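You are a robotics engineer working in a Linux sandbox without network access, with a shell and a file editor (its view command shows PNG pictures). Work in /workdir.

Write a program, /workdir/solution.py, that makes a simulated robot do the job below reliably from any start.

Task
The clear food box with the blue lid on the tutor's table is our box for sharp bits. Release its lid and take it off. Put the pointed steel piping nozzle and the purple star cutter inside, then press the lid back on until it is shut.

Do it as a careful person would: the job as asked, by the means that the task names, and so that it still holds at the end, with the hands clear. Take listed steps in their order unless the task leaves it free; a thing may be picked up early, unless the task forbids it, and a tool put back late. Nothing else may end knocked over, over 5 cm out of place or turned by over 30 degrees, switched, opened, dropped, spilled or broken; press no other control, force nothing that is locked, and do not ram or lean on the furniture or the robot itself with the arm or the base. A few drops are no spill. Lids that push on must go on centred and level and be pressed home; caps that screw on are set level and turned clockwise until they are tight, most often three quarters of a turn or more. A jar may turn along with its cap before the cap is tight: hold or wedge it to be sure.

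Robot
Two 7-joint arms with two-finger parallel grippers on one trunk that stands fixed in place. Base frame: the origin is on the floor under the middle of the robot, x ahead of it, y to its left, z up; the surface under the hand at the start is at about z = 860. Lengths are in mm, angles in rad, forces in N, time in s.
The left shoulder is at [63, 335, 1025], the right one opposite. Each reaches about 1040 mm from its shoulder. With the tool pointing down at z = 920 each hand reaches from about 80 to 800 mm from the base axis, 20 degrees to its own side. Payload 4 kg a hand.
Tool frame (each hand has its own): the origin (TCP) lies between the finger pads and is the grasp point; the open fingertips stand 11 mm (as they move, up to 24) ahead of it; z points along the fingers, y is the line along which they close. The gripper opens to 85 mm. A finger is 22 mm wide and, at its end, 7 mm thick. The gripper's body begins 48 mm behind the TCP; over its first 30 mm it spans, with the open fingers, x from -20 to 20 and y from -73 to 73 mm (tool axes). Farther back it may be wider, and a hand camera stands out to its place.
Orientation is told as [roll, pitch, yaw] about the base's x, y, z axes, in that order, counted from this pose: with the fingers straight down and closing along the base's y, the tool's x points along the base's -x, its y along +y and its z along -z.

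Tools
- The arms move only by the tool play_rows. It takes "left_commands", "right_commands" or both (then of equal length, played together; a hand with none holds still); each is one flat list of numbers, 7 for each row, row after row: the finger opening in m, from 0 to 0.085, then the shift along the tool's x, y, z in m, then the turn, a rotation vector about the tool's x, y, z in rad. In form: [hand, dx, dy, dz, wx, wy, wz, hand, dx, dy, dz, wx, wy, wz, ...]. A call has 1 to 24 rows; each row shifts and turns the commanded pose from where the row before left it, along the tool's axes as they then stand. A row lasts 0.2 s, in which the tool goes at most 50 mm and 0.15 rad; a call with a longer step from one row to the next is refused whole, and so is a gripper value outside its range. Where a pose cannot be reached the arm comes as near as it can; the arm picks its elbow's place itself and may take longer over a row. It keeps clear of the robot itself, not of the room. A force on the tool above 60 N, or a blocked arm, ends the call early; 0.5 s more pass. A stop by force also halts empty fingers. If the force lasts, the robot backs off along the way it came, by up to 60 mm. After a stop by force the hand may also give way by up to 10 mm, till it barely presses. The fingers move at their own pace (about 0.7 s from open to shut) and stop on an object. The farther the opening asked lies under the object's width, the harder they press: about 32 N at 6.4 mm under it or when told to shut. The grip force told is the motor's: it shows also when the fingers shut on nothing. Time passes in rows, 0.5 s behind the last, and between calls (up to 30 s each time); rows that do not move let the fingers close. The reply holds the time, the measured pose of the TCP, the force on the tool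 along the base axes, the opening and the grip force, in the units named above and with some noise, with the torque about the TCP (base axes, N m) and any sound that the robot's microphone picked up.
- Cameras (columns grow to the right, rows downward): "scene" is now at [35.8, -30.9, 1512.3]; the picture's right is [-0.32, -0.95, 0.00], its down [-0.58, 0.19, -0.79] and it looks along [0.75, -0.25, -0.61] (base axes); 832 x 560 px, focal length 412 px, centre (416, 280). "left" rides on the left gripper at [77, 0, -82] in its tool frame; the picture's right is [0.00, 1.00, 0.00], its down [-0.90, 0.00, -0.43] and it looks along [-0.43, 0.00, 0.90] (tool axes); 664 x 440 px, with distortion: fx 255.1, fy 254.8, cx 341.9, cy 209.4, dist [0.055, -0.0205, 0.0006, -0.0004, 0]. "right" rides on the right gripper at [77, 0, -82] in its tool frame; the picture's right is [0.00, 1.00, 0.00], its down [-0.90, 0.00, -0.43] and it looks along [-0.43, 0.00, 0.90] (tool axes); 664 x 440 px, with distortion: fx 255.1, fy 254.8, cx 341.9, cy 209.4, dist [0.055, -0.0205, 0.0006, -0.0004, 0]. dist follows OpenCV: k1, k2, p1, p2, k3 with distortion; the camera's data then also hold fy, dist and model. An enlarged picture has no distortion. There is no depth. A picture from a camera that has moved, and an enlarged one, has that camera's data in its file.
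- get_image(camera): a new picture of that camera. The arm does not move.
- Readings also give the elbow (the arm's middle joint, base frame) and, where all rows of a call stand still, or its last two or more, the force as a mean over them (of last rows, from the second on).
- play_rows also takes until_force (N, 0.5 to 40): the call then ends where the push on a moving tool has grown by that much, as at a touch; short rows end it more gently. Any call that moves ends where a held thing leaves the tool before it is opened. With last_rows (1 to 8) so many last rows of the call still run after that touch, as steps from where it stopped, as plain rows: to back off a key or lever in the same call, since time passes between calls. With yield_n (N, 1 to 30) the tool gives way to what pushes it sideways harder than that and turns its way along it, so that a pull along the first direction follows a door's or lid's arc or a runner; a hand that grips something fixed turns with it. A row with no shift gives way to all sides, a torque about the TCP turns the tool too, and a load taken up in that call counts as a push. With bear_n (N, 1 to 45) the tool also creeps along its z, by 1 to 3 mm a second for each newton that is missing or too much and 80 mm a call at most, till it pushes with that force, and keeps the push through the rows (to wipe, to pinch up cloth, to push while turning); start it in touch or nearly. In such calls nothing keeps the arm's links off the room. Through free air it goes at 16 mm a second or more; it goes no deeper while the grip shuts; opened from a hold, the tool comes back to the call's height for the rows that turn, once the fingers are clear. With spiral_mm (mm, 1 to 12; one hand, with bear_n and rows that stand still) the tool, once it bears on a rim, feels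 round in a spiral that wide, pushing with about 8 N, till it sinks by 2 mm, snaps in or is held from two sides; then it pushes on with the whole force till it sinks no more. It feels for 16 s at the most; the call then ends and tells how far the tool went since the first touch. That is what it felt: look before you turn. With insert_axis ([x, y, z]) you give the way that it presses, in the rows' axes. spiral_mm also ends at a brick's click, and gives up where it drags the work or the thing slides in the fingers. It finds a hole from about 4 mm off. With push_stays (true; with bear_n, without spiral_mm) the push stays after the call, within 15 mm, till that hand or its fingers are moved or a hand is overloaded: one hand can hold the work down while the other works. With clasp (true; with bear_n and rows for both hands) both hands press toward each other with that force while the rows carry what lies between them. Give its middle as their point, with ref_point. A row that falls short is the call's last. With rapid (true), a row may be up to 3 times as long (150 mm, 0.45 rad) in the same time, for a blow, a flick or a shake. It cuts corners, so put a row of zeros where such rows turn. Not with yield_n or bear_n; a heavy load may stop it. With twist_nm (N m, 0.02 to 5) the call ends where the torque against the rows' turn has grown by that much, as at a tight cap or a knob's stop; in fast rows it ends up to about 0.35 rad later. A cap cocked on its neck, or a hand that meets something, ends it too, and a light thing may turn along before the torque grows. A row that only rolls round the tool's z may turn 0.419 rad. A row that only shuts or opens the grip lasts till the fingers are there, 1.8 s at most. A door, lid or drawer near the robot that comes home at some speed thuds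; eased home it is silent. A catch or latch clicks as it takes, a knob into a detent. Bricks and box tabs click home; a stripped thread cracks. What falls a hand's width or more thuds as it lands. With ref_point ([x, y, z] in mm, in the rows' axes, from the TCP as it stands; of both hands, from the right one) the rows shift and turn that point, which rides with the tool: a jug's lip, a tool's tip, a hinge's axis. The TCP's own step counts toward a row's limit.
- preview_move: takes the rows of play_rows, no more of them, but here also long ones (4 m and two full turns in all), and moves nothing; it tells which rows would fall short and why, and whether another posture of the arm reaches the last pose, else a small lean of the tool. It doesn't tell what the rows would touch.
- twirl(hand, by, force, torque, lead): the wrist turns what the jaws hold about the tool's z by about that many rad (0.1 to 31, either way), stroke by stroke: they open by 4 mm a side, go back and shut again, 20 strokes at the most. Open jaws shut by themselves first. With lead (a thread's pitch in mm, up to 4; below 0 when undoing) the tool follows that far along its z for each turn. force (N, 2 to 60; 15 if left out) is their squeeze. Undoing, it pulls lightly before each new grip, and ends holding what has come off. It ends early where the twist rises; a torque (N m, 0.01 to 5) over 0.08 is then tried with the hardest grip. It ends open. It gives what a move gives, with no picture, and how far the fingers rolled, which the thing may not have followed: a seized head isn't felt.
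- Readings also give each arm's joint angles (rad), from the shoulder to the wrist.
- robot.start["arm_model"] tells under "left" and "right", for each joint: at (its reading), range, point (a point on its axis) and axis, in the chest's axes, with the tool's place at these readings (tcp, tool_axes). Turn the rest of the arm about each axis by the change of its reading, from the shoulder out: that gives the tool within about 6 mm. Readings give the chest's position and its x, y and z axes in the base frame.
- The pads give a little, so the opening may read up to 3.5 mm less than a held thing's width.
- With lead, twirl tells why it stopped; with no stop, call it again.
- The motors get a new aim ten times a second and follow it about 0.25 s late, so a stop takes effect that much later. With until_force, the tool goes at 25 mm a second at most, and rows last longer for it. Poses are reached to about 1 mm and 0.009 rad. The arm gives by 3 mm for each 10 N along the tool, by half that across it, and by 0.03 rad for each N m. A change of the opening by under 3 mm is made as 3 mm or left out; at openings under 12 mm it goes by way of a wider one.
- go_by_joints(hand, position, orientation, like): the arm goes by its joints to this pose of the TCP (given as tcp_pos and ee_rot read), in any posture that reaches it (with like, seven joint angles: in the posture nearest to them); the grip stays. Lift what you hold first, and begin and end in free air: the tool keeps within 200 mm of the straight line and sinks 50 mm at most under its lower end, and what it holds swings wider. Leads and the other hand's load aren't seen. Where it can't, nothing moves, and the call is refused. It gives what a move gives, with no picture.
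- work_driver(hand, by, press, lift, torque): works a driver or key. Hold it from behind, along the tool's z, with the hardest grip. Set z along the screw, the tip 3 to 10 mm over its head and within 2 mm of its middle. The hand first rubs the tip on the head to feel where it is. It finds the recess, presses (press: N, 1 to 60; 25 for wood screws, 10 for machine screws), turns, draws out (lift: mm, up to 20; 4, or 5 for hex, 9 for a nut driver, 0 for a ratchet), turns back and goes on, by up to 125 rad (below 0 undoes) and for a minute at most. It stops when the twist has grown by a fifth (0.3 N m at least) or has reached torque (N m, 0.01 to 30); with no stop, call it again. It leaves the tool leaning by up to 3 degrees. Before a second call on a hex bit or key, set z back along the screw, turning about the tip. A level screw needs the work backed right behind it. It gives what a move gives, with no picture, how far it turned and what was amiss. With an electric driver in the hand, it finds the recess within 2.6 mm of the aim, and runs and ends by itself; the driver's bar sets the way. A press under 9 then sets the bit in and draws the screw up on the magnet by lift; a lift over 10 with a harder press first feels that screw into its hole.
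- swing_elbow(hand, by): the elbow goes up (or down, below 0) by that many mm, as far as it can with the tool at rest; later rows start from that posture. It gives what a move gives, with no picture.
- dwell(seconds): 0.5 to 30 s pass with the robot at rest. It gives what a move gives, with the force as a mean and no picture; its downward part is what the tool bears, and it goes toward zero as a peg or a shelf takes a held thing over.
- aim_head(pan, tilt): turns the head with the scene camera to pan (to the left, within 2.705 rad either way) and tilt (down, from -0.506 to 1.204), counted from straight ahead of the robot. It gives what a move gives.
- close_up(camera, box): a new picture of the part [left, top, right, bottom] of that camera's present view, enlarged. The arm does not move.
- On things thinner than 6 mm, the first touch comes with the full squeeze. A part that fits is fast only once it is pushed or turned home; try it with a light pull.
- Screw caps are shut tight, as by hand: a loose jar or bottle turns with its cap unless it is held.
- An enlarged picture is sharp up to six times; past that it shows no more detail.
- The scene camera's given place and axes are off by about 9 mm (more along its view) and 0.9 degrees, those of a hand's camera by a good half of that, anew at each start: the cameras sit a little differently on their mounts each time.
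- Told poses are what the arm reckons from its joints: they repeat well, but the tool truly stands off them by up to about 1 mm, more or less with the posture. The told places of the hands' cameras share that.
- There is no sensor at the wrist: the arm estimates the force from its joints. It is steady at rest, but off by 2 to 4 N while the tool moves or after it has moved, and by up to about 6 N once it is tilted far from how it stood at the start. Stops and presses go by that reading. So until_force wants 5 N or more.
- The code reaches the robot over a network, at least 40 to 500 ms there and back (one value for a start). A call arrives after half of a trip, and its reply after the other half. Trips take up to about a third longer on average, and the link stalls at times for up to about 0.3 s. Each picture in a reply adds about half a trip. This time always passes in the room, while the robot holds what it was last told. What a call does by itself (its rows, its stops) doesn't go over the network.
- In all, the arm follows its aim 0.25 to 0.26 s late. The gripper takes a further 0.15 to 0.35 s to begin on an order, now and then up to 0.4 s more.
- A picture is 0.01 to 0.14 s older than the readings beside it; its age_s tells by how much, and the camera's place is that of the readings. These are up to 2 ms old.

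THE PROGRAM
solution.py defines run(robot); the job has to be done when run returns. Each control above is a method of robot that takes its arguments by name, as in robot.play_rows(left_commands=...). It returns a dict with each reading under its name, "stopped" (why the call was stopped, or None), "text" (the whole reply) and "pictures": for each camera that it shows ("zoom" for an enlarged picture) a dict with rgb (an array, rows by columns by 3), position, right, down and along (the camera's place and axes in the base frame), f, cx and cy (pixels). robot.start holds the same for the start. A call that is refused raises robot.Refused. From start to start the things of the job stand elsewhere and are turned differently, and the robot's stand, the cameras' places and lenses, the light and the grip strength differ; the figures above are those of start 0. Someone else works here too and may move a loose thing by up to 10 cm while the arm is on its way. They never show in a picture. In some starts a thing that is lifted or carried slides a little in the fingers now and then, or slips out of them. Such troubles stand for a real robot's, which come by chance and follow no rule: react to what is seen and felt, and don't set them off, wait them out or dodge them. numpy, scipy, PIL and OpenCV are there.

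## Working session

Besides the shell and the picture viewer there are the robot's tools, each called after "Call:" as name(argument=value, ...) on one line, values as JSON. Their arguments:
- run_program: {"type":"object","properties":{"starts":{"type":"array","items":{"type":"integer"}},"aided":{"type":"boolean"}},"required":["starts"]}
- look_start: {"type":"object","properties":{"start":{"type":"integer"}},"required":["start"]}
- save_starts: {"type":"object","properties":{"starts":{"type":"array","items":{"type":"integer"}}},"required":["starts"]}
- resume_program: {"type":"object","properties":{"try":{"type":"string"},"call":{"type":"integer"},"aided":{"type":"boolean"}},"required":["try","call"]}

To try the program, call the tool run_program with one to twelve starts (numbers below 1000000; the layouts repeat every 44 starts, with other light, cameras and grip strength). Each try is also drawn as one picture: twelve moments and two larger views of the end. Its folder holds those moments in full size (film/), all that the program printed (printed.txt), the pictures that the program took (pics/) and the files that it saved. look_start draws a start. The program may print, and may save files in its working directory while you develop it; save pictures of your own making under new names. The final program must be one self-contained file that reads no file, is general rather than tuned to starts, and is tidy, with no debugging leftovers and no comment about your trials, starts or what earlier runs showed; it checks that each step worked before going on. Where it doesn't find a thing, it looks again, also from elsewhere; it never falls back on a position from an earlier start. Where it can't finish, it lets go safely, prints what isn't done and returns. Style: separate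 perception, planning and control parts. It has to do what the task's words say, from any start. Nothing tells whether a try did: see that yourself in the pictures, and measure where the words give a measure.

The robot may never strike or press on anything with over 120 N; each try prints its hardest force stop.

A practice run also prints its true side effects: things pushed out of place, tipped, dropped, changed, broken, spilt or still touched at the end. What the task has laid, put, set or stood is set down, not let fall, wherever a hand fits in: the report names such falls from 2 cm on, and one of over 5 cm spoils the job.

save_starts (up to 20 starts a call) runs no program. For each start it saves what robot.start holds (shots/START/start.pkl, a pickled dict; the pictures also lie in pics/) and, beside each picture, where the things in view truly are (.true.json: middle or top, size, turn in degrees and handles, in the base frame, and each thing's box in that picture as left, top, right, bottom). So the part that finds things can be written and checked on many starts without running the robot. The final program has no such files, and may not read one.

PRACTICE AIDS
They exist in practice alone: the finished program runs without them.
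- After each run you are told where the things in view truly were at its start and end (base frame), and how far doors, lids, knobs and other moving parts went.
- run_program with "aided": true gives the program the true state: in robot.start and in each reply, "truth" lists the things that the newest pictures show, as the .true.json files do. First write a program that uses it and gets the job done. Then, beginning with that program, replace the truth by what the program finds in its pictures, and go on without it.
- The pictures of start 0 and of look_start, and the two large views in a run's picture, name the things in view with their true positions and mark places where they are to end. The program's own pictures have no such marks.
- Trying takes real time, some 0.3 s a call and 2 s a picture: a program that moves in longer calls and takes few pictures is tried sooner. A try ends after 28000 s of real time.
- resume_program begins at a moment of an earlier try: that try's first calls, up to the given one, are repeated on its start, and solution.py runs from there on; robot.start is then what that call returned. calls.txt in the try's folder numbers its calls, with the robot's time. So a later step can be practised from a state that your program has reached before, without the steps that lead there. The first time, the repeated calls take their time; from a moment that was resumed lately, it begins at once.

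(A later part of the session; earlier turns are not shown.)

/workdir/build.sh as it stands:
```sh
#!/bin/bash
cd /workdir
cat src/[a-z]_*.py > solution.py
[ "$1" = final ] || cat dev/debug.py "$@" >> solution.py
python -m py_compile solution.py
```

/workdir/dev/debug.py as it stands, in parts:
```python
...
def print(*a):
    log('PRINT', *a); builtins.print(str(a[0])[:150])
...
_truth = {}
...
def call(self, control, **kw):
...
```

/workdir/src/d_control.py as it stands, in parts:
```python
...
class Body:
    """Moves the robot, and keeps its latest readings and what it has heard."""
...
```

```bash
cd /workdir; cat src/d_control.py src/e_job.py
```

```text
# =====================================================================================
# Control
# =====================================================================================

BRISK, STEADY, SLOW, CREEPING = 30.0, 15.0, 5.0, 1.5  # mm in a row
ROWS_IN_A_CALL = 24


class Body:
    """Moves the robot, and keeps its latest readings and what it has heard."""

    def __init__(self, robot):
        self.robot, self.readings = robot, dict(robot.start)
        self.openings = dict.fromkeys(HANDS, WIDE_OPEN)
        self.sounds = []

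    def call(self, control, **arguments):
        try:
            reply = getattr(self.robot, control)(**arguments)
        except self.robot.Refused as refusal:
            raise Trouble(f'{control} was refused ({refusal})') from refusal
        self.readings.update(reply)
        self.sounds += re.findall(r'heard: (\w+)', reply['text'])
        return reply

    def tool(self, hand):
        axes = Rotation.from_euler('xyz', self.readings[hand + '_ee_rot']).as_matrix() @ FINGERS_DOWN
        return pose(self.readings[hand + '_tcp_pos'], axes)

    def posture(self, hand):
        return np.array(self.readings[hand + '_joint angles'], float)

    def gap(self, hand):
        return self.readings[hand + '_finger_gap']

    def holds(self, hand):
        return self.openings[hand] == 0 and self.gap(hand) > 5

    def play(self, hand, steps, **options):
        """Play steps of the tool. Returns why they were stopped, if they were."""
        for first in range(0, len(steps), ROWS_IN_A_CALL):
            rows = [[self.openings[hand] / 1000, *(step[:3] / 1000), *step[3:]]
                    for step in steps[first:first + ROWS_IN_A_CALL]]
            reply = self.call('play_rows', **{hand + '_commands': np.ravel(rows).tolist()}, **options)
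            if reply['stopped'] and 'left the tool' in reply['stopped']:
                self.openings[hand] = max(self.gap(hand), 15)
                raise Trouble(f'the {hand} hand lost what it held')
            if reply['stopped']:
                return reply['stopped']
        return None

    def steps_to(self, hand, goal, pace):
        start = self.tool(hand)
        distance, angle = apart(start, goal)
        count = int(max(distance / pace, angle / min(0.12, pace / 100))) + 1
        poses = stations(start[None], goal[None], count)[0]
        return [step_of(inverse(here) @ there) for here, there in zip(poses, poses[1:])]

    def move(self, hand, goal, pace=BRISK, exactly=False):
        """Go straight to a pose through free air."""
        for again in (False, True):
            stopped = self.play(hand, self.steps_to(hand, goal, pace))
            if stopped:
                raise Trouble(f'the {hand} hand was stopped ({stopped})')
            distance, angle = apart(self.tool(hand), goal)
            if distance < 10 and angle < 0.06 and (again or not exactly):
                return
        raise Trouble(f'the {hand} hand fell short of its pose')

    def feel(self, hand, goal, pace=CREEPING, force=5.0):
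        """Go straight to a pose until something is touched. Returns whether something was.

        The force is only an estimate, so a touch counts once a second push gets no farther.
        """
        last = None
        while self.play(hand, self.steps_to(hand, goal, pace), until_force=force):
            if last is not None and apart(last, self.tool(hand))[0] < 2:
                return True
            last = self.tool(hand)
        return False

    def jaws(self, hand, opening, step=np.zeros(6)):
        """Set the fingers' opening, and meanwhile make one small step."""
        if opening != self.openings[hand] or step.any():
            self.openings[hand] = opening
            self.play(hand, [step, np.zeros(6)] if step.any() else [step])

    def grip(self, hand, width, leeway):
        """Shut the fingers on something of a known width."""
        self.jaws(hand, 0)
        if abs(self.gap(hand) - width) > leeway:
            raise Trouble(f'the {hand} fingers shut to {self.gap(hand):.0f} mm instead of {width:.0f}')

    def swing(self, hand, tool, posture):
        """Go by the joints to a pose, in a given posture."""
        angles = Rotation.from_matrix(tool[:3, :3] @ FINGERS_DOWN).as_euler('xyz')
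        reply = self.call('go_by_joints', hand=hand, position=tool[:3, 3].tolist(),
                          orientation=angles.tolist(), like=posture.tolist())
        if reply['stopped']:
            raise Trouble(f'the {hand} arm was stopped ({reply["stopped"]})')

    def press(self, hand, force):
        """Push straight down until the push has grown to a force."""
        self.play(hand, self.steps_to(hand, raised(self.tool(hand), -47), 2.0), until_force=force)


# =====================================================================================
# The job
# =====================================================================================

ATTEMPTS = 30


class Job:
    """Looks at the table, does the step that is due, and repeats that until the box is shut."""

    def __init__(self, robot):
        self.body = Body(robot)
        self.scene = Scene(table=upright(570, 0, TABLE_Z))
        self.eyes = Eyes(self.body, self.scene)
        self.planner = Planner(robot.start, self.body.posture)
        self.to_measure = [*HANDS, 'scene']
        self.lid_shut = True
        self.boxed = set()
        self.icing_rays = []

    def undone(self):
        steps = [f'the {name} is not in the box' for name in SHARP_BITS if name not in self.boxed]
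        return steps + ['the lid is not shut'] * (not self.lid_shut)

    def work(self):
        for _ in range(ATTEMPTS):
            try:
                self.stow()
                if self.to_measure:
                    self.measure_cameras()
                self.survey()
                if not self.undone():
                    return
                self.next_step()
            except Trouble as trouble:
                print(f'Trouble: {trouble}.')
                self.let_go()

    def next_step(self):
        scene = self.scene
        loose = [name for name in SHARP_BITS if name not in self.boxed]
        if self.lid_shut:
            self.open_box()
        elif lid_is_seated(scene, 8) and not loose:
            self.press_lid()
        elif not lid_is_parked(scene):
            self.park_lid()
        elif loose:
            self.put_in(loose[0])
        else:
            self.put_lid_on()

    # ---------------------------------------------------------------------------------
    # Getting about

    def travel(self, hand, goal, other_arm=None):
        """Bring the empty hand to a posture."""
        stops = self.planner.way(hand, goal, self.body.openings[hand], self.scene, other_arm)
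        if stops is None:
            raise Trouble(f'there is no free way for the {hand} arm')
        for stop in stops:
            now = self.body.posture(hand)
            for posture in np.linspace(now, stop, int(np.abs(stop - now)[:6].max() / 1.2) + 2)[1:]:
                self.body.swing(hand, self.planner.arms[hand].forward(posture[None])[0][0], posture)

    def stow(self, hands=HANDS, other_arm=None):
        for hand in hands:
            if np.abs(self.body.posture(hand) - STOWED).max() > 0.15:
                self.travel(hand, STOWED, other_arm)

    def begin(self, plan, opening, other_arm=None):
        """Go to the first pose of a plan, with the other arm out of the way unless it is at work."""
        if plan is None:
            raise Trouble('no hand has a free route')
        if other_arm is None:
            self.stow([other_hand(plan.hand)])
        self.body.jaws(plan.hand, opening)
        self.travel(plan.hand, plan.postures[0], other_arm)
        return plan

    def approach(self, name, make_plan, opening, looks=1, other_arm=None):
        """Go to a thing and look at it. Returns the plan, set right by what the hand's camera sees.

        A second look, from close by, has to agree with the first: the thing may be on the move.
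        """
        for _ in range(4):
            planned, tipped = getattr(self.scene, name), self.scene.tipped
            plan = self.begin(make_plan(), opening(), other_arm)
            poses, self.icing_rays = plan.poses.copy(), []
            for look, leeway in enumerate((10, 4)[:looks]):
                expected = getattr(self.scene, name)
                if look:
                    self.body.move(plan.hand, poses[look], STEADY)
                if not self.locate(name, self.eyes.look(plan.hand)):
                    raise Trouble(f'the {plan.hand} hand does not see the {name}')
                distance, angle = apart(expected, getattr(self.scene, name))
                if distance > leeway or angle > 0.2 or tipped != self.scene.tipped:
                    self.body.move(plan.hand, plan.poses[0])
                    break
                poses[:4] = getattr(self.scene, name) @ inverse(planned) @ plan.poses[:4]
            else:
                return replace(plan, poses=poses)
        raise Trouble(f'the {name} does not stay in its place')

    def let_go(self):
        """Set down whatever is held, and draw the hands back from the table."""
        for hand in sorted(HANDS, key=self.body.gap):
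            try:
                if self.body.holds(hand):
                    self.body.feel(hand, raised(self.body.tool(hand), -150), SLOW)
                    self.body.jaws(hand, min(self.body.gap(hand) + 8, WIDE_OPEN))
                tool = self.body.tool(hand)
                if tool[2, 3] < TABLE_Z + 110:
                    self.body.move(hand, tool @ shift(z=-65), SLOW)
                    self.body.move(hand, raised(self.body.tool(hand), 30), STEADY)
            except Trouble as trouble:
                print(f'Trouble while letting go: {trouble}.')

    # ---------------------------------------------------------------------------------
    # Looking

    def find_table(self):
        for pan in (0, 0.2, -0.2):
            self.body.call('aim_head', pan=pan, tilt=0.88)
            view = self.eyes.look('scene')
            table = find_table(view, self.scene.table)
            if table is not None:
                self.scene.table = table
                return
        raise Trouble('the table is not seen')

    def measure_cameras(self):
        """Find out how each camera sits on its mount, with the shut lid as the mark."""
        self.find_table()
        self.survey(('lid',))
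        while self.to_measure[0] != 'scene':
            self.measure_hand_camera(self.to_measure[0])
            self.to_measure.pop(0)
        self.stow()
        sighting = self.eyes.lid(self.eyes.look('scene'), LID_SHUT_Z, ANYHOW)
        if sighting is not None:
            self.eyes.mounts['scene'] = solve_mount([sighting], self.scene.lid, [0.3, 0.3, 0.003],
                                                    [7, 7, 11] + [0.01] * 3, 15.0)[0]
        self.to_measure.pop(0)
        self.find_table()

    def measure_hand_camera(self, hand):
        stances = [(150, -1.1), (150, 1.1), (75, 1.1), (75, -1.1)]
        plan = self.planner.views(self.scene, self.scene.lid[:3, 3] + 10 * UP, stances, [hand])
        sightings = []
        for tool in self.begin(plan, WIDE_OPEN).poses[:len(stances)]:
            self.body.move(hand, tool)
            sightings.append(self.eyes.lid(self.eyes.look(hand), LID_SHUT_Z, ANYHOW))
        if None in sightings:
            raise Trouble(f'the {hand} hand does not see the lid')
        guess = levelled(sightings[-1].pose, LID_SHUT_Z)
        mount, lid, misfit = solve_mount(sightings, guess, [30, 30, 0.2], [6, 6, 8] + [0.01] * 3)
        if misfit > 3:
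            raise Trouble(f'the views of the {hand} hand do not agree')
        self.eyes.mounts[hand] = mount
        self.scene.lid, self.scene.box = lid, levelled(lid, 0)

    def survey(self, names=('lid', 'box', *SHARP_BITS)):
        """Look from the head for everything that matters; what is not seen, the hands look for."""
        scene, view = self.scene, self.eyes.look('scene')
        for name, found in [('cake', find_cake(view, scene.table)), ('cookie', find_cookie(view, scene.table))]:
            if found is not None:
                setattr(scene, name, found)
        missing = []
        for name in names:
            covered = name == 'box' and (self.lid_shut or not lid_is_parked(scene))
            if not (covered or name in self.boxed or self.locate(name, view)):
                missing.append(name)
        for name in missing:
            self.search(name)

    def search(self, name):
        """Look for a thing with the hands' cameras: where it was last seen, then all over the table."""
        last = getattr(self.scene, name)
        targets = [] if last is None else [last[:3, 3]]
        targets += list(apply(self.scene.table, cuboid([150, -100], [0, 280, -280], [0])))
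        for target in targets:
            plan = self.planner.views(self.scene, target, [(190, 0)])
            if plan and self.locate(name, self.eyes.look(self.begin(plan, WIDE_OPEN).hand)):
                return
        raise Trouble(f'the {name} is not to be found')

    def locate(self, name, view):
        """Look for a thing in a picture and note its pose. Returns whether it was seen."""
        found = getattr(self, 'locate_' + name)(view)
        if found is None:
            return False
        last = getattr(self.scene, name)
        if last is not None and name != 'nozzle':
            flat_star = name == 'star' and name not in self.scene.tipped
            found = turned_like(found, last, 5 if flat_star else 2)
        setattr(self.scene, name, found)
        if name == 'lid' and self.lid_shut:
            self.scene.box = levelled(found, 0)
        return True

    def locate_lid(self, view):
        if self.lid_shut:
            sighting = self.eyes.lid(view, LID_SHUT_Z, ON_A_LEVEL)
            return sighting and sighting.pose
        sighting = self.eyes.lid(view, np.clip(self.scene.lid[2, 3] - TABLE_Z, 20, 50), ANYHOW)
        if sighting and lid_is_parked(replace(self.scene, lid=sighting.pose)):
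            sighting = fit_lid(sighting.view, levelled(sighting.pose, LID_PARKED_Z), ON_A_LEVEL)
        return sighting and sighting.pose

    def locate_box(self, view):
        """The head sees the clear box less well than the hands; it only tells if the box was moved."""
        found = self.eyes.box(view, self.scene.box)
        if found is not None and view.camera == 'scene':
            distance, angle = apart(found, self.scene.box)
            return self.scene.box if distance < 8 and angle < 0.1 else found
        return found

    def locate_star(self, view):
        seen = self.eyes.star(view, BOX_FLOOR_Z * ('star' in self.boxed))
        if seen is None:
            return None
        self.note_tipped('star', seen[1])
        return seen[0]

    def note_tipped(self, name, tipped):
        self.scene.tipped = self.scene.tipped | {name} if tipped else self.scene.tipped - {name}

    def locate_nozzle(self, view):
        """Two looks from one hand tell the icing's height, and so whether the nozzle stands or lies."""
        seen = self.eyes.icing(view)
        if seen is None:
            return None
        near, ray = seen
        floor = TABLE_Z + BOX_FLOOR_Z * ('nozzle' in self.boxed)
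        self.icing_rays = [*self.icing_rays, ray][-2:] if view.camera in HANDS else []
        if len(self.icing_rays) == 2:
            icing, miss = meeting_point(self.icing_rays)
            if miss < 2.5 and 0 < icing[2] - floor < ICING_Z + 10:
                self.note_tipped('nozzle', icing[2] - floor < (ICING_Z + LYING_ICING_Z) / 2)
        if 'nozzle' in self.scene.tipped:
            return lying_nozzle(near, at_height(ray, floor + LYING_ICING_Z))
        return upright(*at_height(ray, floor + ICING_Z)[:2], floor)

    def lid_in_hand(self, hand, grip):
        """The tool's pose in the frame of the lid that it holds."""
        guess = self.body.tool(hand) @ inverse(grip)
        sighting = fit_lid(self.eyes.look(hand), guess, ANYHOW)
        if sighting.support < 0.3:
            raise Trouble('the lid is not seen in the hand')
        return inverse(sighting.pose) @ self.body.tool(hand)

    # ---------------------------------------------------------------------------------
    # The lid

    def open_box(self):
        """One hand holds the box down while the other lifts the lid's edge until it lets go."""
        body, planner, scene = self.body, self.planner, self.scene
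        if planner.opening(scene) is None:
            self.make_room()
            return
        hold = self.approach('lid', lambda: (planner.opening(scene) or [None])[0], lambda: WIDE_OPEN, 2)
        holder, lifter = hold.hand, other_hand(hold.hand)
        body.move(holder, hold.poses[1], STEADY, exactly=True)
        body.move(holder, hold.poses[2], SLOW)
        body.grip(holder, 77, 5)
        width, holding_arm = body.gap(holder), planner.arm_balls(holder, body.posture(holder))

        pinch = self.approach('lid', lambda: planner.pinch(scene, lifter, holding_arm), lambda: 40,
                              other_arm=holding_arm)
        body.move(lifter, pinch.poses[1], STEADY, exactly=True)
        body.move(lifter, pinch.poses[2], SLOW)
        self.release_lid(lifter, pinch.grip)
        if abs(body.gap(holder) - width) > 3:
            raise Trouble('the box has slipped from the hand that holds it')

        body.jaws(holder, WIDE_OPEN)
        body.move(holder, hold.poses[1], SLOW)
        body.move(holder, hold.poses[0], STEADY)
        self.stow([holder], planner.arm_balls(lifter, body.posture(lifter)))
        self.lay_lid_down(lifter, pinch.grip)

    def release_lid(self, hand, grip):
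        """Pinch the lid's edge, pull it up little by little until it pops, and unhook it."""
        body = self.body
        body.sounds.clear()
        body.grip(hand, 21, 4)
        tipped, drawn_back, lifted = unhooking(body.tool(hand) @ inverse(grip)) @ grip
        for _ in range(6):
            if 'pop' not in body.sounds:
                body.move(hand, raised(body.tool(hand), 2.5), CREEPING)
        self.lid_shut &= 'pop' not in body.sounds
        body.move(hand, tipped, SLOW)
        body.move(hand, drawn_back, SLOW)
        if body.feel(hand, lifted, SLOW, 10.0):
            raise Trouble('the lid has not come off')
        self.lid_shut = False

    def make_room(self):
        """Set aside a sharp bit that is in the way of the hands that open the box."""
        for names in (['nozzle'], ['star'], SHARP_BITS):
            plans = self.planner.opening(replace(self.scene, **dict.fromkeys(names)))
            if plans:
                hands = np.vstack([swept(plan.poses[None], hand_balls(WIDE_OPEN))[0][0] for plan in plans])
                self.set_aside(min(names, key=lambda name: apart(getattr(self.scene, name), self.scene.box)[0]),
                               keep_free=hands)
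                return
        raise Trouble('the hands cannot get at the box')

    def take_lid(self, make_plan):
        """Slide one finger under the loose lid's skirt, pinch the edge and lift it."""
        body = self.body
        plan = self.approach('lid', make_plan, lambda: LID_JAWS)
        hand, under = plan.hand, under_skirt(self.scene.lid, plan.poses[2])
        beside = plan.poses[1] @ inverse(plan.poses[2]) @ under
        body.move(hand, raised(beside, 2), STEADY, exactly=True)
        body.move(hand, raised(beside, -2), CREEPING)
        body.move(hand, under, CREEPING)
        body.grip(hand, 21, 4)
        body.move(hand, raised(body.tool(hand), 12), SLOW)
        return plan

    def park_lid(self):
        def parking():
            return self.planner.transfer(self.scene, 'lid', *spots_on_table(self.scene, 'lid'))

        plan = self.take_lid(parking)
        self.lay_lid_down(plan.hand, plan.grip)

    def replan_lid(self, hand, grip, spots, to_box=False):
        """The route for the lid as it now sits in the fingers."""
        held = self.lid_in_hand(hand, grip)
        self.scene.lid = self.body.tool(hand) @ inverse(held)
        plan = self.planner.transfer(self.scene, 'lid', *spots(self.scene, 'lid'), to_box, [hand], held)
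        if plan is None:
            raise Trouble('there is no free route for the lid')
        return plan

    def lay_lid_down(self, hand, grip):
        body, plan = self.body, self.replan_lid(hand, grip, spots_on_table)
        self.carry(plan)
        if not body.feel(hand, raised(plan.poses[5], 12), SLOW, 8.0):
            body.feel(hand, raised(plan.poses[5], -1))
        body.jaws(hand, LID_JAWS, step_of(lid_jaws_shift(body.tool(hand))))
        self.leave_lid(hand, plan.spot)

    def leave_lid(self, hand, spot):
        """Draw the lower finger out from under the lid's skirt."""
        self.scene.lid = spot
        self.body.move(hand, spot @ shift(y=-20, z=1) @ inverse(spot) @ self.body.tool(hand), 2 * CREEPING)
        self.body.move(hand, self.body.tool(hand) @ shift(z=-75), STEADY)

    def put_lid_on(self):
        scene = self.scene

        def closing(hands=HANDS):
            return self.planner.transfer(scene, 'lid', *spots_in_box(scene, 'lid'), True, hands)

        hands = [plan.hand for plan in [closing()] if plan]
        over_the_box = self.planner.views(scene, scene.box[:3, 3] + RIM_Z * UP, [(100, 0)], hands)
        hand = self.begin(over_the_box, WIDE_OPEN).hand
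        if not self.locate('box', self.eyes.look(hand)):
            raise Trouble('the open box is not seen')
        self.hook_lid(hand, self.take_lid(lambda: closing([hand])).grip)

    def hook_lid(self, hand, grip):
        """Hook the lid's near edge over the rim, push it snug, and lower the far edge."""
        body, plan = self.body, self.replan_lid(hand, grip, spots_in_box, True)
        self.carry(plan)
        held = self.lid_in_hand(hand, plan.grip)
        for aside in (0, 2.5, -2.5):
            over, hooked, snug, level, seated = (lid @ held for lid in hooking(plan.spot @ shift(x=aside)))
            body.move(hand, raised(over, -10), SLOW, exactly=True)
            if not body.feel(hand, hooked) or apart(body.tool(hand), hooked)[0] < 3:
                break
            body.move(hand, raised(body.tool(hand), 10), SLOW)
        else:
            self.lay_lid_down(hand, held)
            raise Trouble('the lid does not go over the rim')
        body.move(hand, snug, CREEPING)
        body.move(hand, level, CREEPING)
        body.feel(hand, seated)
        body.jaws(hand, LID_JAWS)
        self.leave_lid(hand, seated @ inverse(held))

    def press_lid(self):
        """Press the lid's middle with shut fingers until it snaps home."""
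        body, scene = self.body, self.scene
        plan = self.approach('lid', lambda: self.planner.press(scene), lambda: WIDE_OPEN)
        hand = plan.hand
        if not lid_is_seated(scene, 4):
            self.park_lid()
            return
        body.jaws(hand, 0)
        body.move(hand, plan.poses[1], STEADY)
        if not body.feel(hand, plan.poses[2]):
            raise Trouble('the lid is not felt')
        body.press(hand, 34.0)
        self.lid_shut = 'snap' in body.sounds
        body.move(hand, raised(body.tool(hand), 20), SLOW)
        body.move(hand, plan.poses[0], STEADY)
        if not self.lid_shut:
            self.open_box()

    # ---------------------------------------------------------------------------------
    # The sharp bits

    def take(self, name, make_plan):
        body = self.body
        plan = self.approach(name, make_plan, lambda: grips_for(name, self.scene).opening, looks=2)
        body.move(plan.hand, plan.poses[1], SLOW)
        body.feel(plan.hand, plan.poses[2], SLOW, 8.0)
        body.grip(plan.hand, grips_for(name, self.scene).width, 6)
        return plan

    def carry(self, plan):
        for tool in plan.poses[3:5]:
            self.body.move(plan.hand, tool, STEADY)
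            if not self.body.holds(plan.hand):
                raise Trouble(f'the {plan.hand} hand lost what it held')

    def set_down(self, name, plan, floor):
        """Lower a thing until it touches, let go of it and draw back upwards."""
        body, hand = self.body, plan.hand
        down = raised(plan.poses[5], TABLE_Z + floor - plan.spot[2, 3])
        body.move(hand, plan.poses[4], SLOW, exactly=True)
        if not body.feel(hand, raised(down, 12), SLOW):
            body.feel(hand, raised(down, -1.5))
        if body.tool(hand)[2, 3] - down[2, 3] > 25:
            body.move(hand, plan.poses[4], SLOW)
            return False
        body.jaws(hand, body.gap(hand) + 6)
        body.move(hand, plan.poses[6], SLOW)
        setattr(self.scene, name, levelled(plan.spot, floor))
        return True

    def set_aside(self, name, **wishes):
        def aside():
            return self.planner.transfer(self.scene, name, *spots_on_table(self.scene, name, **wishes))

        plan = self.take(name, aside)
        self.carry(plan)
        if not self.set_down(name, plan, 0):
            raise Trouble(f'something is in the way under the {name}')

    def put_in(self, name):
        scene, planner = self.scene, self.planner
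        if planner.into_box(scene, name) is None:
            self.set_aside(name, near=scene.box)
            return
        plan = self.take(name, lambda: planner.into_box(scene, name))
        for _ in range(3):
            planned = scene.box
            self.carry(plan)
            if not self.locate('box', self.eyes.look(plan.hand)):
                self.locate('box', self.eyes.look('scene'))
            moved = scene.box @ inverse(planned)
            close = apart(planned, scene.box)[0] < 10
            if close and self.set_down(name, replace(plan, poses=moved @ plan.poses, spot=moved @ plan.spot),
                                       BOX_FLOOR_Z):
                break
            setattr(scene, name, self.body.tool(plan.hand) @ inverse(plan.grip))
            plan = planner.into_box(scene, name, [plan.hand], plan.grip)
            if plan is None:
                raise Trouble(f'there is no free route for the {name}')
        else:
            raise Trouble(f'the {name} does not go into the box')
        self.boxed.add(name)
        self.icing_rays = []
        view = self.eyes.look(plan.hand)
        self.locate('box', view)
        if not (self.locate(name, view) and over_box(scene, getattr(scene, name), 5)):
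            self.boxed.remove(name)


def run(robot):
    job = Job(robot)
    job.work()
    undone = job.undone()
    print('Not done: ' + ', '.join(undone) + '.' if undone else 'Done: both sharp bits are in the shut box.')
```

```bash
cd /workdir; cat dev/debug.py; cat /tmp/att.py; cat /tmp/exp.py; ls dev runs
```

```text
# ---- development only
import builtins, time, traceback, sys
np.set_printoptions(suppress=True, precision=1, linewidth=200)
_log = open('log.txt', 'w')
_clock = [0.0]
def log(*a): builtins.print('%6.1f' % _clock[0], *a, file=_log, flush=True)
def print(*a):
    log('PRINT', *a); builtins.print(str(a[0])[:150])
def fmt(T):
    if T is None: return 'None'
    return '(%.1f %.1f %.1f y%.1f t%.1f)' % (*T[:3, 3], np.degrees(yaw_of(T)), np.degrees(tilt_of(T)))
_truth = {}
_NAMES = {'food box': 'box', 'used piping nozzle': 'nozzle', 'star cookie cutter': 'star', 'lid': 'lid'}
_ncall = [0]
_call = Body.call
def call(self, control, **kw):
    reply = _call(self, control, **kw); _clock[0] = reply.get('clock', _clock[0]); _ncall[0] += 1
    T = reply.get('truth')
    if T:
        for t in (T.get('things', T) if isinstance(T, dict) else T):
            if t['name'] in _NAMES: _truth[_NAMES[t['name']]] = (t['centre'], t.get('yaw'), t.get('tilt'), round(_clock[0]))
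    h = kw.get('hand') or next((x for x in HANDS if x + '_commands' in kw), None)
    extra = [l for l in reply['text'].split('\n') if not l.startswith(('left_', 'right_', 'chest', 'head ', 'clock', 'stopped')) and 'allow a turn' not in l and l.strip()]
    if h:
        log('   #%d' % _ncall[0], control[:4], h[0], len(kw.get(h + '_commands', [])) // 7, {k: v for k, v in kw.items() if k in ('until_force', 'bear_n')} or '', reply[h + '_tcp_pos'], reply[h + '_ee_rot'], 'F', reply[h + '_contact_force'], 'gap', reply[h + '_finger_gap'], ('STOP ' + reply['stopped'][:90]) if reply['stopped'] else '', [e[:120] for e in extra] or '')
    return reply
Body.call = call
def wrap(cls, name, show=None):
    f = getattr(cls, name)
    def g(self, *a, **k):
        if show is None: log('>>', name, *[x for x in a if isinstance(x, str)], '#%d' % _ncall[0])
        r = f(self, *a, **k)
        if show: show(self, r, *a, **k)
        return r
    setattr(cls, name, g)
for _n in 'hook_lid open_box make_room take_lid park_lid lay_lid_down put_lid_on press_lid set_aside put_in let_go search survey set_down'.split(): wrap(Job, _n)
wrap(Job, 'locate', lambda s, r, name, view: log(' = ', name, view.camera, r and fmt(getattr(s.scene, name)), 'TIPPED' if name in s.scene.tipped else '', 'truth', _truth.get(name)))
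wrap(Job, 'lid_in_hand', lambda s, r, hand, grip: log(' =  in hand', step_of(grip @ inverse(r)) * [1, 1, 1, 57.3, 57.3, 57.3], fmt(s.body.tool(hand) @ inverse(r)), _truth.get('lid')))
wrap(Job, 'begin', lambda s, r, *a, **k: log(' -  plan', r.hand, 'cost %.1f' % r.cost, fmt(r.spot), r.postures[0].round(2).tolist(), s.body.posture(r.hand).round(2).tolist()))
_solve = solve_mount
def solve_mount(*a):
    r = _solve(*a); log(' =  mount', step_of(r[0]) * [1, 1, 1, 1000, 1000, 1000], fmt(r[1]), 'misfit %.2f' % r[2], [round(float(s.support), 2) for s in a[0]], _truth.get('lid')); return r
_fit = fit_outline
_spot_box = spot_box
def spot_box(*a):
    r = _spot_box(*a); _supports.append(round(float(r[1]), 2)); return r
def fit_outline(view, image, shape, *a, **k):
    r = _fit(view, image, shape, *a, **k); _supports.append(round(float(r.support), 2)); return r
_supports = []
for _n in ('lid', 'box', 'star'):
    def _show(s, r, *a, _n=_n, **k):
        log('      fit', _n, _supports[-3:]); _supports.clear()
    wrap(Eyes, _n, _show)
_meet = meeting_point
def meeting_point(rays):
    r = _meet(rays); log('      icing', r[0], '%.1f' % r[1]); return r
import pickle, copy
_meta = []
_vinit = View.__init__
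def _vi(self, camera, picture, *a):
    _vinit(self, camera, picture, *a); self.key = int(np.asarray(picture['rgb']).astype(np.int64).sum())
    if _meta and _open[0]: _meta[-1]['zoom_keys'].append(self.key)
View.__init__ = _vi
_open = [False]
def _record(kind, eyes, view, **kw):
    sc = eyes.scene
    _meta.append(dict(kind=kind, key=view.key, zoom_keys=[], camera=view.camera, told=view.told, f=view.f, mount=eyes.mounts[view.camera], scene=dict(vars(sc)), truth=copy.deepcopy(_truth), t=_clock[0], **kw))
    pickle.dump(_meta, open('meta.pkl', 'wb'))
for _n in ('lid', 'box', 'star', 'icing'):
    def _mk(_n, f):
        def g(self, view, *a):
            _record(_n, self, view, args=a); _open[0] = True
            try: return f(self, view, *a)
            finally:
                _open[0] = False; pickle.dump(_meta, open('meta.pkl', 'wb'))
        return g
    setattr(Eyes, _n, _mk(_n, getattr(Eyes, _n)))
_run = run
def run(robot):
    t = time.process_time()
    try: _run(robot)
    except BaseException:
        log(traceback.format_exc()); raise
    log('END cpu %.0f calls %d' % (time.process_time() - t, _ncall[0]))
ATTEMPTS = 14
_n=[0]
def press_lid(self):
    scene,body=self.scene,self.body
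    _n[0]+=1
    if _n[0]>4: self.lid_shut=True; return
    self.park_lid()
Job.press_lid=press_lid
_leave=Job.leave_lid
def leave(self,hand,spot):
    _leave(self,hand,spot)
    if spot[2,3]>900:
        self.eyes.look(hand); builtins.print(_n[0],_truth['box'][:2],_truth['lid'][:3])
Job.leave_lid=leave
def put_in(self,name): self.boxed.add(name)
Job.put_in=put_in
ATTEMPTS=13
dev:
base.py
debug.py
e1.py
e2.py
lay.py
list.py
meas.py
mont.py
off.py
pics_of.py
plansim.py
sub.py

runs:
004_start0
005_start0
006_start0
007_start0
008_start0
009_start6
010_start6
011_start6
012_start6
013_start6
014_start6
015_start6
016_start0
016_start4
016_start43
017_start6
018_start44
018_start45
018_start46
018_start47
018_start48
018_start49
018_start53
018_start56
018_start60
018_start63
018_start80
018_start87
019_start6
020_start6
021_start0
021_start6
022_start1
022_start2
022_start3
022_start5
022_start7
022_start8
023_start7
024_start7
025_start7
026_start2
026_start3
026_start7
026_start8
027_start2
028_start2
029_start3
029_start7
030_start3
030_start7
031_start10
031_start11
031_start12
031_start5
031_start7
031_start9
032_start11
032_start13
032_start14
032_start15
032_start16
032_start17
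032_start18
032_start19
```

```bash
cd /workdir; grep -v 'go_b\|fit ' runs/032_start15/log.txt | cut -c1-170 | awk '/put_lid_on/{f=1} f' | head -90
```

```text
 280.2 >> put_lid_on #155
 286.8    #156 play l 1  [358.0, 579.3, 1221.7] [0.0, 0.145, -2.438] F [0.2, 1.2, -0.6] gap 84.8  
 292.8  -  plan left cost 0.2 None [0.78, 0.68, 0.0, 1.07, 0.24, 1.03, -0.6] [0.77, 0.68, -0.02, 1.07, 0.26, 1.03, -0.62]
 292.8  =  box left (628.8 -116.1 860.0 y90.2 t0.0)  truth ([629.0, -117.0, 890.0], 90.0, 0, 293)
 292.8 >> take_lid #160
 297.1    #161 play l 1  [589.0, -107.1, 1012.4] [-0.002, 0.42, 2.88] F [0.8, 1.8, 0.9] gap 29.5  
 302.6  -  plan left cost 2.0 (628.8 -116.1 913.0 y-89.8 t0.0) [0.77, 0.64, -0.5, 2.01, 1.43, 1.29, -0.99] [0.79, 0.64, -0.48, 2.01, 1.43, 1.28, -0.99]
 302.6  =  lid left (599.1 112.5 870.0 y-69.6 t0.0)  truth ([600.0, 112.0, 878.0], 110.0, 0, 303)
 306.0    #166 play l 6  [531.0, 88.1, 894.1] [-0.963, 0.0, 1.929] F [-2.3, 3.1, -0.4] gap 29.5  
 307.0    #167 play l 1  [531.3, 87.1, 894.0] [-0.974, 0.005, 1.927] F [-1.0, 2.1, 0.5] gap 29.5  
 308.4    #168 play l 3  [531.3, 86.7, 891.1] [-0.97, -0.003, 1.927] F [1.4, 0.7, 1.7] gap 29.2  
 312.0    #169 play l 14  [549.9, 93.8, 891.3] [-0.97, -0.003, 1.927] F [0.5, -0.9, -1.4] gap 29.2  
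 313.6    #170 play l 1  [549.6, 93.7, 890.3] [-0.969, -0.004, 1.927] F [0.2, -1.1, -1.4] gap 20.5  
 315.0    #171 play l 3  [549.5, 93.8, 903.0] [-0.969, -0.002, 1.927] F [-0.9, -0.4, -0.5] gap 20.5  
 315.0 >> hook_lid left #171
 315.0  =  in hand [-0.3 -1.  -0.1 -1.1 -0.7 -0.7] (603.1 114.1 883.9 y-70.3 t1.3) ([604.0, 113.0, 892.0], 110.0, 1, 315)
 317.4    #173 play l 5  [549.5, 93.9, 962.8] [-0.969, -0.002, 1.927] F [-0.2, -0.1, -2.3] gap 20.5  
 321.2    #174 play l 15  [559.3, -117.5, 958.8] [-1.26, -0.005, 1.584] F [-1.5, 2.1, -1.3] gap 20.5  
 321.2  =  in hand [-0.1  1.1 -0.6  0.2  0.7  1.2] (620.8 -116.3 956.7 y-88.7 t15.7) ([617.0, -118.0, 965.0], 91.0, 15, 321)
 323.2    #176 play l 3  [557.0, -116.1, 947.3] [-1.257, -0.005, 1.571] F [-1.6, -0.7, 0.5] gap 20.5  
 324.2    #177 play l 1  [558.1, -116.1, 949.0] [-1.257, 0.005, 1.562] F [-2.3, -0.4, -1.1] gap 20.5  
 327.8    #178 play l 14 {'until_force': 5.0} [557.5, -116.2, 928.3] [-1.256, -0.005, 1.564] F [1.2, 2.3, -0.1] gap 20.5  
 330.0    #179 play l 7  [567.2, -115.9, 930.2] [-1.256, -0.003, 1.564] F [-1.0, 0.4, -1.0] gap 20.5  
 334.8    #180 play l 20  [576.9, -116.7, 937.5] [-0.977, 0.002, 1.569] F [-1.3, -1.7, 2.1] gap 20.5  
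 336.4    #181 play l 4 {'until_force': 5.0} [578.1, -117.3, 933.4] [-0.974, 0.004, 1.569] F [-3.3, -2.3, 4.3] gap 20.5  
 338.2    #182 play l 1  [578.2, -116.6, 932.5] [-0.971, 0.004, 1.566] F [-1.4, -1.0, 0.4] gap 28.8  
 340.4    #183 play l 7  [558.8, -115.5, 931.5] [-0.964, 0.006, 1.566] F [0.8, -0.3, 0.1] gap 28.8  
 342.2    #184 play l 5  [497.4, -114.6, 974.6] [-0.964, 0.005, 1.564] F [0.4, -0.2, -0.6] gap 28.8  
 348.6 >> survey #186
 348.6  =  lid scene (622.5 -114.7 928.1 y-91.6 t5.5)  truth ([635.0, -117.0, 926.0], 90.0, 9, 342)
 348.6 >> park_lid #188
 348.6 >> take_lid #188
 358.5  -  plan left cost 2.1 (565.2 79.5 870.0 y-51.5 t0.0) [0.91, 0.69, -0.5, 1.79, 1.63, 1.24, -0.76] [0.93, 0.7, -0.48, 1.78, 1.62, 1.23, -0.76]
 358.5  =  lid left (639.4 -114.1 914.7 y-88.0 t8.7)  truth ([635.0, -117.0, 926.0], 90.0, 9, 358)
 361.0    #193 play l 1  [477.3, -109.6, 979.1] [-1.058, 0.03, 1.54] F [1.1, 3.2, 1.7] gap 28.8  
 363.1  -  plan left cost 2.2 (705.2 78.3 870.0 y-88.0 t0.0) [0.94, 0.82, -0.5, 1.69, 1.67, 1.36, -0.77] [0.96, 0.81, -0.48, 1.69, 1.66, 1.34, -0.78]
 363.1  =  lid left (636.6 -116.9 916.5 y-87.2 t8.6)  truth ([635.0, -117.0, 926.0], 90.0, 9, 363)
 366.7    #197 play l 6  [562.6, -120.3, 929.5] [-1.126, -0.023, 1.621] F [-0.5, 0.5, 0.0] gap 28.8  
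 367.7    #198 play l 1  [561.2, -120.8, 930.6] [-1.117, -0.014, 1.62] F [1.3, 0.1, -0.4] gap 28.8  
 369.3    #199 play l 4  [561.4, -120.8, 926.0] [-1.117, -0.014, 1.62] F [0.8, -0.5, 1.4] gap 28.8  
 372.9    #200 play l 14  [582.1, -120.2, 928.7] [-1.126, -0.023, 1.619] F [-0.4, -1.6, 0.5] gap 28.8  
 374.5    #201 play l 1  [581.7, -120.3, 928.3] [-1.124, -0.023, 1.619] F [-0.9, -1.4, 0.8] gap 20.5  
 375.9    #202 play l 3  [581.5, -119.9, 940.6] [-1.124, -0.023, 1.619] F [0.5, 0.8, -4.4] gap 20.5  
 375.9 >> lay_lid_down left #202
 375.9  =  in hand [-1.4 -3.  -3.  -6.2 -0.9 -0.8] (639.3 -115.4 927.5 y-88.1 t2.6) ([638.0, -117.0, 936.0], 91.0, 2, 376)
 378.0    #204 play l 2  [581.7, -120.0, 957.4] [-1.124, -0.021, 1.62] F [-1.0, 1.6, -3.1] gap 20.5  
 381.4    #205 play l 13  [645.4, -292.7, 958.4] [-1.075, -0.019, 1.264] F [0.3, 1.4, -1.3] gap 20.5  
 384.3    #206 play l 13 {'until_force': 8.0} [647.8, -291.7, 927.1] [-1.091, -0.014, 1.267] F [-0.2, 1.0, -0.7] gap 20.5 STOP stopped in row 10 (left hand): the force on
 385.8    #207 play l 6 {'until_force': 8.0} [647.3, -291.7, 927.0] [-1.091, -0.016, 1.267] F [-0.3, 1.0, 1.3] gap 20.5 STOP stopped in row 4 (left hand): the force on th
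 387.0    #208 play l 2  [648.5, -291.8, 929.8] [-1.072, -0.019, 1.267] F [-1.2, 1.6, -1.0] gap 28.8  
 389.2    #209 play l 7  [629.8, -286.0, 931.7] [-1.074, -0.019, 1.267] F [0.5, 0.8, -1.1] gap 28.8  
 391.0    #210 play l 5  [566.1, -267.0, 967.2] [-1.074, -0.019, 1.265] F [1.8, 0.7, -0.4] gap 28.8  
 398.2 >> survey #212
 398.2  =  lid scene (691.9 -308.2 921.4 y-109.2 t0.6)  truth ([702.0, -308.0, 921.0], 71.0, 0, 391)
 398.2 >> park_lid #214
 398.2 >> take_lid #214
 408.7  -  plan left cost 0.8 (666.5 -341.4 870.0 y-109.2 t0.0) [0.85, 0.86, -0.5, 1.31, 1.61, 0.9, -0.2] [0.85, 0.86, -0.48, 1.31, 1.6, 0.9, -0.2]
 408.7  =  lid left (701.6 -307.2 910.8 y-108.0 t1.5)  truth ([702.0, -308.0, 921.0], 71.0, 0, 409)
 411.0    #219 play l 1  [558.3, -261.7, 982.7] [-0.985, -0.004, 1.236] F [1.1, 0.0, -1.6] gap 28.8  
 413.9  -  plan left cost 0.6 (666.5 -341.4 870.0 y-108.0 t0.0) [0.85, 0.89, -0.5, 1.23, 1.53, 0.92, -0.11] [0.85, 0.88, -0.48, 1.23, 1.52, 0.91, -0.11]
 413.9  =  lid left (701.2 -306.6 910.7 y-109.5 t1.7)  truth ([702.0, -308.0, 921.0], 71.0, 0, 414)
 418.1    #223 play l 6  [633.9, -282.3, 938.1] [-0.948, 0.005, 1.232] F [0.0, 0.1, -0.3] gap 28.8  
 419.1    #224 play l 1  [633.6, -283.0, 936.6] [-0.939, 0.009, 1.232] F [-0.4, 1.2, 0.5] gap 28.8  
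 420.5    #225 play l 3  [633.0, -282.5, 932.0] [-0.939, 0.007, 1.225] F [1.1, -0.7, -0.1] gap 28.8  
 424.1    #226 play l 14  [652.3, -288.8, 933.8] [-0.951, 0.012, 1.232] F [-0.5, 1.1, -1.1] gap 28.8  
 425.7    #227 play l 1  [652.6, -289.0, 934.1] [-0.949, 0.012, 1.232] F [-0.2, 1.0, -0.1] gap 20.5  
 427.1    #228 play l 3  [652.8, -288.8, 945.8] [-0.947, 0.012, 1.232] F [-0.4, 0.4, -3.0] gap 20.5  
 427.1 >> lay_lid_down left #228
 427.1  =  in hand [ 0.   0.2 -0.6 -0.9 -0.1  0.1] (707.4 -308.3 925.0 y-109.4 t2.4) ([707.0, -310.0, 934.0], 71.0, 2, 427)
 429.1    #230 play l 2  [652.4, -289.1, 965.3] [-0.948, 0.014, 1.232] F [0.9, 2.1, -3.2] gap 20.5  
 430.6    #231 play l 3  [647.4, -321.6, 961.7] [-0.982, -0.005, 1.234] F [-0.2, 1.0, -1.9] gap 20.5  
 433.5    #232 play l 13 {'until_force': 8.0} [646.1, -323.2, 929.5] [-1.004, 0.002, 1.232] F [-0.6, 0.7, 2.4] gap 20.5 STOP stopped in row 11 (left hand): the force on t
 435.1    #233 play l 6 {'until_force': 8.0} [646.4, -322.7, 929.6] [-0.997, 0.0, 1.232] F [0.3, 0.2, 2.2] gap 20.5 STOP stopped in row 4 (left hand): the force on the to
 436.8    #234 play l 2  [647.7, -323.2, 931.7] [-0.981, 0.0, 1.232] F [0.3, 0.8, -0.2] gap 28.8  
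 438.9    #235 play l 7  [629.4, -316.2, 932.6] [-0.983, 0.0, 1.232] F [2.5, -0.3, -0.4] gap 28.8  
 441.1    #236 play l 6  [569.9, -296.0, 974.4] [-0.981, 0.0, 1.232] F [-0.2, -0.6, -1.0] gap 28.8  
 447.9 >> survey #238
 447.9  =  lid scene (692.2 -343.2 921.3 y-109.6 t0.7)  truth ([702.0, -343.0, 921.0], 71.0, 0, 441)
 447.9 >> park_lid #240
 447.9 >> take_lid #240
 458.1  -  plan left cost 0.8 (666.5 -341.4 870.0 y-109.6 t0.0) [0.89, 0.92, -0.5, 1.18, 1.57, 0.93, -0.12] [0.9, 0.92, -0.48, 1.17, 1.55, 0.92, -0.11]
 458.1  =  lid left (701.8 -341.5 910.9 y-109.6 t1.6)  truth ([702.0, -343.0, 921.0], 71.0, 0, 458)
 460.4    #245 play l 1  [559.7, -296.0, 983.6] [-0.984, 0.004, 1.231] F [-0.6, 1.1, -0.1] gap 28.8  
 463.1  -  plan left cost 0.6 (701.5 -341.7 870.0 y-109.6 t0.0) [0.87, 0.93, -0.5, 1.13, 1.5, 0.9, -0.04] [0.87, 0.93, -0.5, 1.13, 1.5, 0.91, -0.04]
 463.1  =  lid left (702.1 -342.1 910.8 y-108.7 t1.5)  truth ([702.0, -343.0, 921.0], 71.0, 0, 463)
 467.3    #249 play l 6  [633.7, -319.2, 935.9] [-0.944, -0.004, 1.243] F [-0.1, 1.2, -0.5] gap 28.8  
 468.3    #250 play l 1  [633.9, -319.5, 937.3] [-0.944, -0.004, 1.243] F [-0.5, 1.8, 0.7] gap 28.8  
 469.7    #251 play l 3  [634.3, -319.2, 933.0] [-0.944, -0.004, 1.243] F [-0.4, 2.2, 1.2] gap 28.8  
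 473.4    #252 play l 14  [652.6, -325.1, 933.2] [-0.951, -0.007, 1.244] F [-3.8, 0.9, 0.0] gap 28.8  
 475.0    #253 play l 1  [652.6, -325.2, 933.4] [-0.951, -0.007, 1.244] F [-3.8, 1.0, 0.0] gap 20.5  
```

```bash
cd /workdir; grep -v 'go_b\|fit ' runs/032_start14/log.txt | cut -c1-190 | awk '/open_box/{f=1} f' | head -50
```

```text
  81.0 >> open_box #43
  92.6  -  plan right cost 0.3 (681.0 99.3 860.0 y89.8 t0.0) [0.02, 0.99, -0.0, 1.14, -1.19, 1.32, 2.07] [-0.0, 1.0, -0.05, 1.13, -1.15, 1.3, 2.05]
  92.6  =  lid right (678.8 99.7 911.0 y90.0 t0.0)  truth ([680.0, 99.0, 919.0], 90.0, 0, 93)
  95.6    #47 play r 4  [678.9, -18.9, 910.2] [0.005, 1.118, -1.567] F [-1.1, -0.8, 5.8] gap 85.2  
  95.6  =  lid right (678.9 100.1 911.0 y90.0 t0.0)  truth ([680.0, 99.0, 919.0], 90.0, 0, 96)
  98.1    #50 play r 1  [679.0, -19.2, 910.4] [0.007, 1.126, -1.567] F [0.0, -0.5, 2.1] gap 85.2  
  99.1    #51 play r 1  [679.6, -19.4, 911.3] [0.009, 1.117, -1.559] F [0.5, -0.1, 2.9] gap 85.2  
 102.7    #52 play r 14  [679.0, 40.0, 882.0] [-0.007, 1.124, -1.574] F [0.1, -0.5, 1.7] gap 85.2  
 104.9    #53 play r 1  [679.1, 39.6, 882.5] [-0.005, 1.124, -1.573] F [0.3, -1.1, 2.2] gap 77.2  
 106.7    #54 play l 1  [357.8, 579.6, 1221.1] [0.0, 0.141, -2.441] F [0.4, 0.4, 0.3] gap 40.4  
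 114.4  -  plan left cost 1.2 None [0.76, 0.39, -0.0, 2.17, 1.9, 0.65, -0.89] [0.76, 0.39, -0.01, 2.17, 1.89, 0.65, -0.89]
 114.4  =  lid left (679.9 100.7 911.0 y88.3 t0.0)  truth ([679.0, 100.0, 919.0], 90.0, 0, 114)
 117.3    #59 play l 3  [585.7, 104.7, 954.9] [-0.968, -0.007, 1.541] F [-1.4, 1.5, 1.3] gap 40.4  
 118.3    #60 play l 1  [583.6, 102.8, 955.5] [-0.978, 0.002, 1.539] F [-0.9, 1.1, 1.7] gap 40.4  
 121.2    #61 play l 10  [621.6, 103.1, 929.7] [-0.968, 0.0, 1.539] F [-1.3, -0.1, 0.6] gap 40.4  
 122.6    #62 play l 1  [621.9, 103.3, 930.1] [-0.97, 0.004, 1.541] F [-0.8, 0.3, 0.8] gap 20.8  
 123.8    #63 play l 2  [621.8, 103.3, 931.0] [-0.967, 0.002, 1.543] F [-0.2, 0.0, -2.0] gap 20.8  
 125.1    #64 play l 2  [622.3, 103.1, 932.4] [-0.965, -0.002, 1.541] F [-0.1, -0.2, -4.4] gap 20.4  
 126.3    #65 play l 2  [621.8, 102.6, 937.0] [-0.969, 0.002, 1.541] F [-1.9, 0.7, -1.3] gap 20.4  ['heard: pop']
 128.3    #66 play l 6  [617.3, 103.4, 931.3] [-1.244, 0.009, 1.54] F [-1.4, -0.5, 0.5] gap 19.2  
 129.6    #67 play l 2  [611.9, 104.8, 931.4] [-1.242, 0.003, 1.544] F [5.1, -0.6, 0.0] gap 19.2  
 131.6    #68 play l 6 {'until_force': 10.0} [610.4, 104.7, 957.4] [-1.234, -0.002, 1.548] F [8.1, 0.4, -3.3] gap 17.2  
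 133.8    #69 play r 1  [672.6, 42.7, 882.7] [0.033, 1.126, -1.513] F [-0.4, -3.5, 2.7] gap 85.2  
 137.5    #70 play r 14  [684.2, -21.8, 910.1] [-0.026, 1.119, -1.62] F [1.8, -0.4, 0.9] gap 85.2  
 139.1    #71 play r 4  [679.0, -37.2, 954.3] [-0.007, 1.119, -1.583] F [1.1, 0.2, 2.3] gap 85.2  
 146.0 >> lay_lid_down left #72
 146.0  =  in hand [ -1.1  -2.3 -23.1 -28.3   1.1   2.9] (671.4 101.6 932.5 y-88.9 t13.2) ([672.0, 100.0, 940.0], 91.0, 14, 146)
 146.0 PRINT Trouble: there is no free route for the lid.
 146.0 >> let_go #73
 148.7    #74 play l 24 {'until_force': 5.0} [607.6, 102.6, 943.8] [-1.239, -0.007, 1.543] F [-1.2, -0.8, 0.2] gap 17.2 STOP stopped in row 5 (left hand): the force on the tool changed by as
 150.1    #75 play l 24 {'until_force': 5.0} [607.2, 102.9, 943.0] [-1.237, -0.002, 1.541] F [-0.3, -0.8, 0.0] gap 17.2 STOP stopped in row 3 (left hand): the force on the tool changed by as
 151.6    #76 play l 1  [607.3, 102.5, 943.9] [-1.23, -0.002, 1.543] F [-0.5, -1.4, 1.9] gap 25.2  
 155.0    #77 play l 13  [545.8, 104.3, 965.0] [-1.229, -0.002, 1.541] F [-0.8, -0.6, 0.0] gap 24.8  
 156.4    #78 play l 3  [545.7, 104.2, 995.6] [-1.229, -0.002, 1.543] F [-0.5, -0.3, 0.3] gap 24.8  
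 165.0 >> survey #80
 165.0  =  lid scene (658.2 95.8 934.7 y-89.0 t10.3)  truth ([674.0, 101.0, 928.0], 91.0, 11, 156)
 165.0  =  nozzle scene (542.4 186.3 860.0 y0.0 t0.0)  truth ([543.0, 186.0, 881.0], 160.0, 0, 165)
 165.0  =  star scene (413.4 -222.2 860.0 y23.3 t0.0)  truth ([419.0, -213.0, 870.0], -121.0, 0, 165)
 165.0 >> park_lid #84
 165.0 >> take_lid #84
 171.2    #85 play l 1  [357.7, 580.1, 1220.9] [0.0, 0.139, -2.438] F [0.3, -0.5, 1.0] gap 28.8  
 177.0  -  plan left cost 2.0 (767.5 -93.6 870.0 y-89.0 t0.0) [0.38, 0.3, -0.5, 1.97, 1.25, 0.76, -0.16] [0.38, 0.3, -0.5, 1.97, 1.25, 0.76, -0.16]
 177.0  =  lid left (675.5 103.4 915.2 y-87.2 t12.7)  truth ([674.0, 101.0, 928.0], 91.0, 11, 177)
 179.6    #90 play l 1  [532.3, 91.6, 1022.4] [-0.792, -0.024, 1.59] F [-0.4, -0.3, 1.2] gap 28.8  
 179.6 PRINT Trouble: no hand has a free route.
 179.6 >> let_go #90
 187.7 >> survey #92
 187.7  =  lid scene (658.2 95.8 934.7 y-89.0 t10.3)  truth ([674.0, 101.0, 928.0], 91.0, 11, 180)
 187.7  =  nozzle scene (542.4 186.3 860.0 y0.0 t0.0)  truth ([543.0, 186.0, 881.0], 160.0, 0, 188)
 187.7  =  star scene (413.4 -222.1 860.0 y23.4 t0.0)  truth ([419.0, -213.0, 870.0], -121.0, 0, 188)
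```

```bash
cd /workdir; cat > /tmp/peek.py <<'EOF'
def run(robot):
    body = Body(robot)
    print(str([robot.start[k] for k in ('left_tcp_pos','left_contact_force','left_moment')]))
    body.call('get_image', camera='left'); print(str([_truth.get('lid'), _truth.get('box')]))
    body.call('close_up', camera='scene', box=[300,130,700,400]); 
    body.call('get_image', camera='scene'); print(str([_truth.get('lid'), _truth.get('box')]))
    r = body.call('dwell', seconds=1.0); print(str([r[k] for k in ('left_tcp_pos','left_contact_force','left_moment')]))
EOF
./build.sh /tmp/peek.py; sed -n 176,186p runs/032_start15/calls.txt | cut -c1-150
```

```text
176 323.2 s play_rows
177 324.2 s play_rows
178 327.8 s play_rows
179 330.0 s play_rows
180 334.8 s play_rows
181 336.4 s play_rows
182 338.2 s play_rows
183 340.4 s play_rows
184 342.2 s play_rows
185 345.4 s go_by_joints
186 348.6 s go_by_joints
```

Call:
resume_program(try="032_start15", call=181, aided=true)

```text
start 15: the program ran to its end; ended at 340 s after 4 calls; force stops 0; side effects: food box/cap is still touched; picture: runs/033_start15/film.png
truly, at the start (base frame, mm): food box middle [630.0, -115.0, 890.0], turned 90.0 degrees; used piping nozzle middle [752.0, 193.0, 881.0], turned 97.0 degrees; star cookie cutter middle [528.0, -417.0, 870.0], turned 120.0 degrees; right tutor socket switch middle [272.0, 77.0, 931.0], turned to -7.0 degrees (shut -7.0, open 7.0); left tutor socket switch middle [272.0, 33.0, 931.0], turned to -7.0 degrees (shut -7.0, open 7.0); plain cookie middle [410.0, -265.0, 864.0], turned 90.0 degrees; two-tier marbled cake middle [525.0, 435.0, 991.0], turned 90.0 degrees; lid middle [630.0, -115.0, 919.0], turned 90.0 degrees
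truly, at the end (base frame, mm): food box middle [638.0, -117.0, 890.0], turned 90.0 degrees; star cookie cutter middle [640.0, -130.0, 874.0], turned 116.0 degrees; lid middle [636.0, -117.0, 927.0], turned 90.0 degrees; plain cookie middle [410.0, -265.0, 864.0], turned 90.0 degrees; left tutor socket switch middle [272.0, 33.0, 931.0], turned to -7.0 degrees (shut -7.0, open 7.0); right tutor socket switch middle [272.0, 77.0, 931.0], turned to -7.0 degrees (shut -7.0, open 7.0)
truly, parts that move: right tutor socket switch turns from -7 (shut) to 7 (open) degrees: -7 at the start, -7 to -7 on the way, -7 at the end; left tutor socket switch turns from -7 (shut) to 7 (open) degrees: -7 at the start, -7 to -7 on the way, -7 at the end
[[578.1, -116.9, 933.3], [-3.3, -2.3, 4.3], [0.15, -0.59, 0.13]]
[([636.0, -117.0, 927.0], 90.0, 5, 0), ([638.0, -117.0, 890.0], 90.0, 0, 0)]
[([636.0, -117.0, 927.0], 90.0, 5, 0), ([638.0, -117.0, 890.0], 90.0, 0, 0)]
[[578.6, -116.4, 932.7], [-3.0, -1.6, 4.2], [0.11, -0.59, -0.1]]
```

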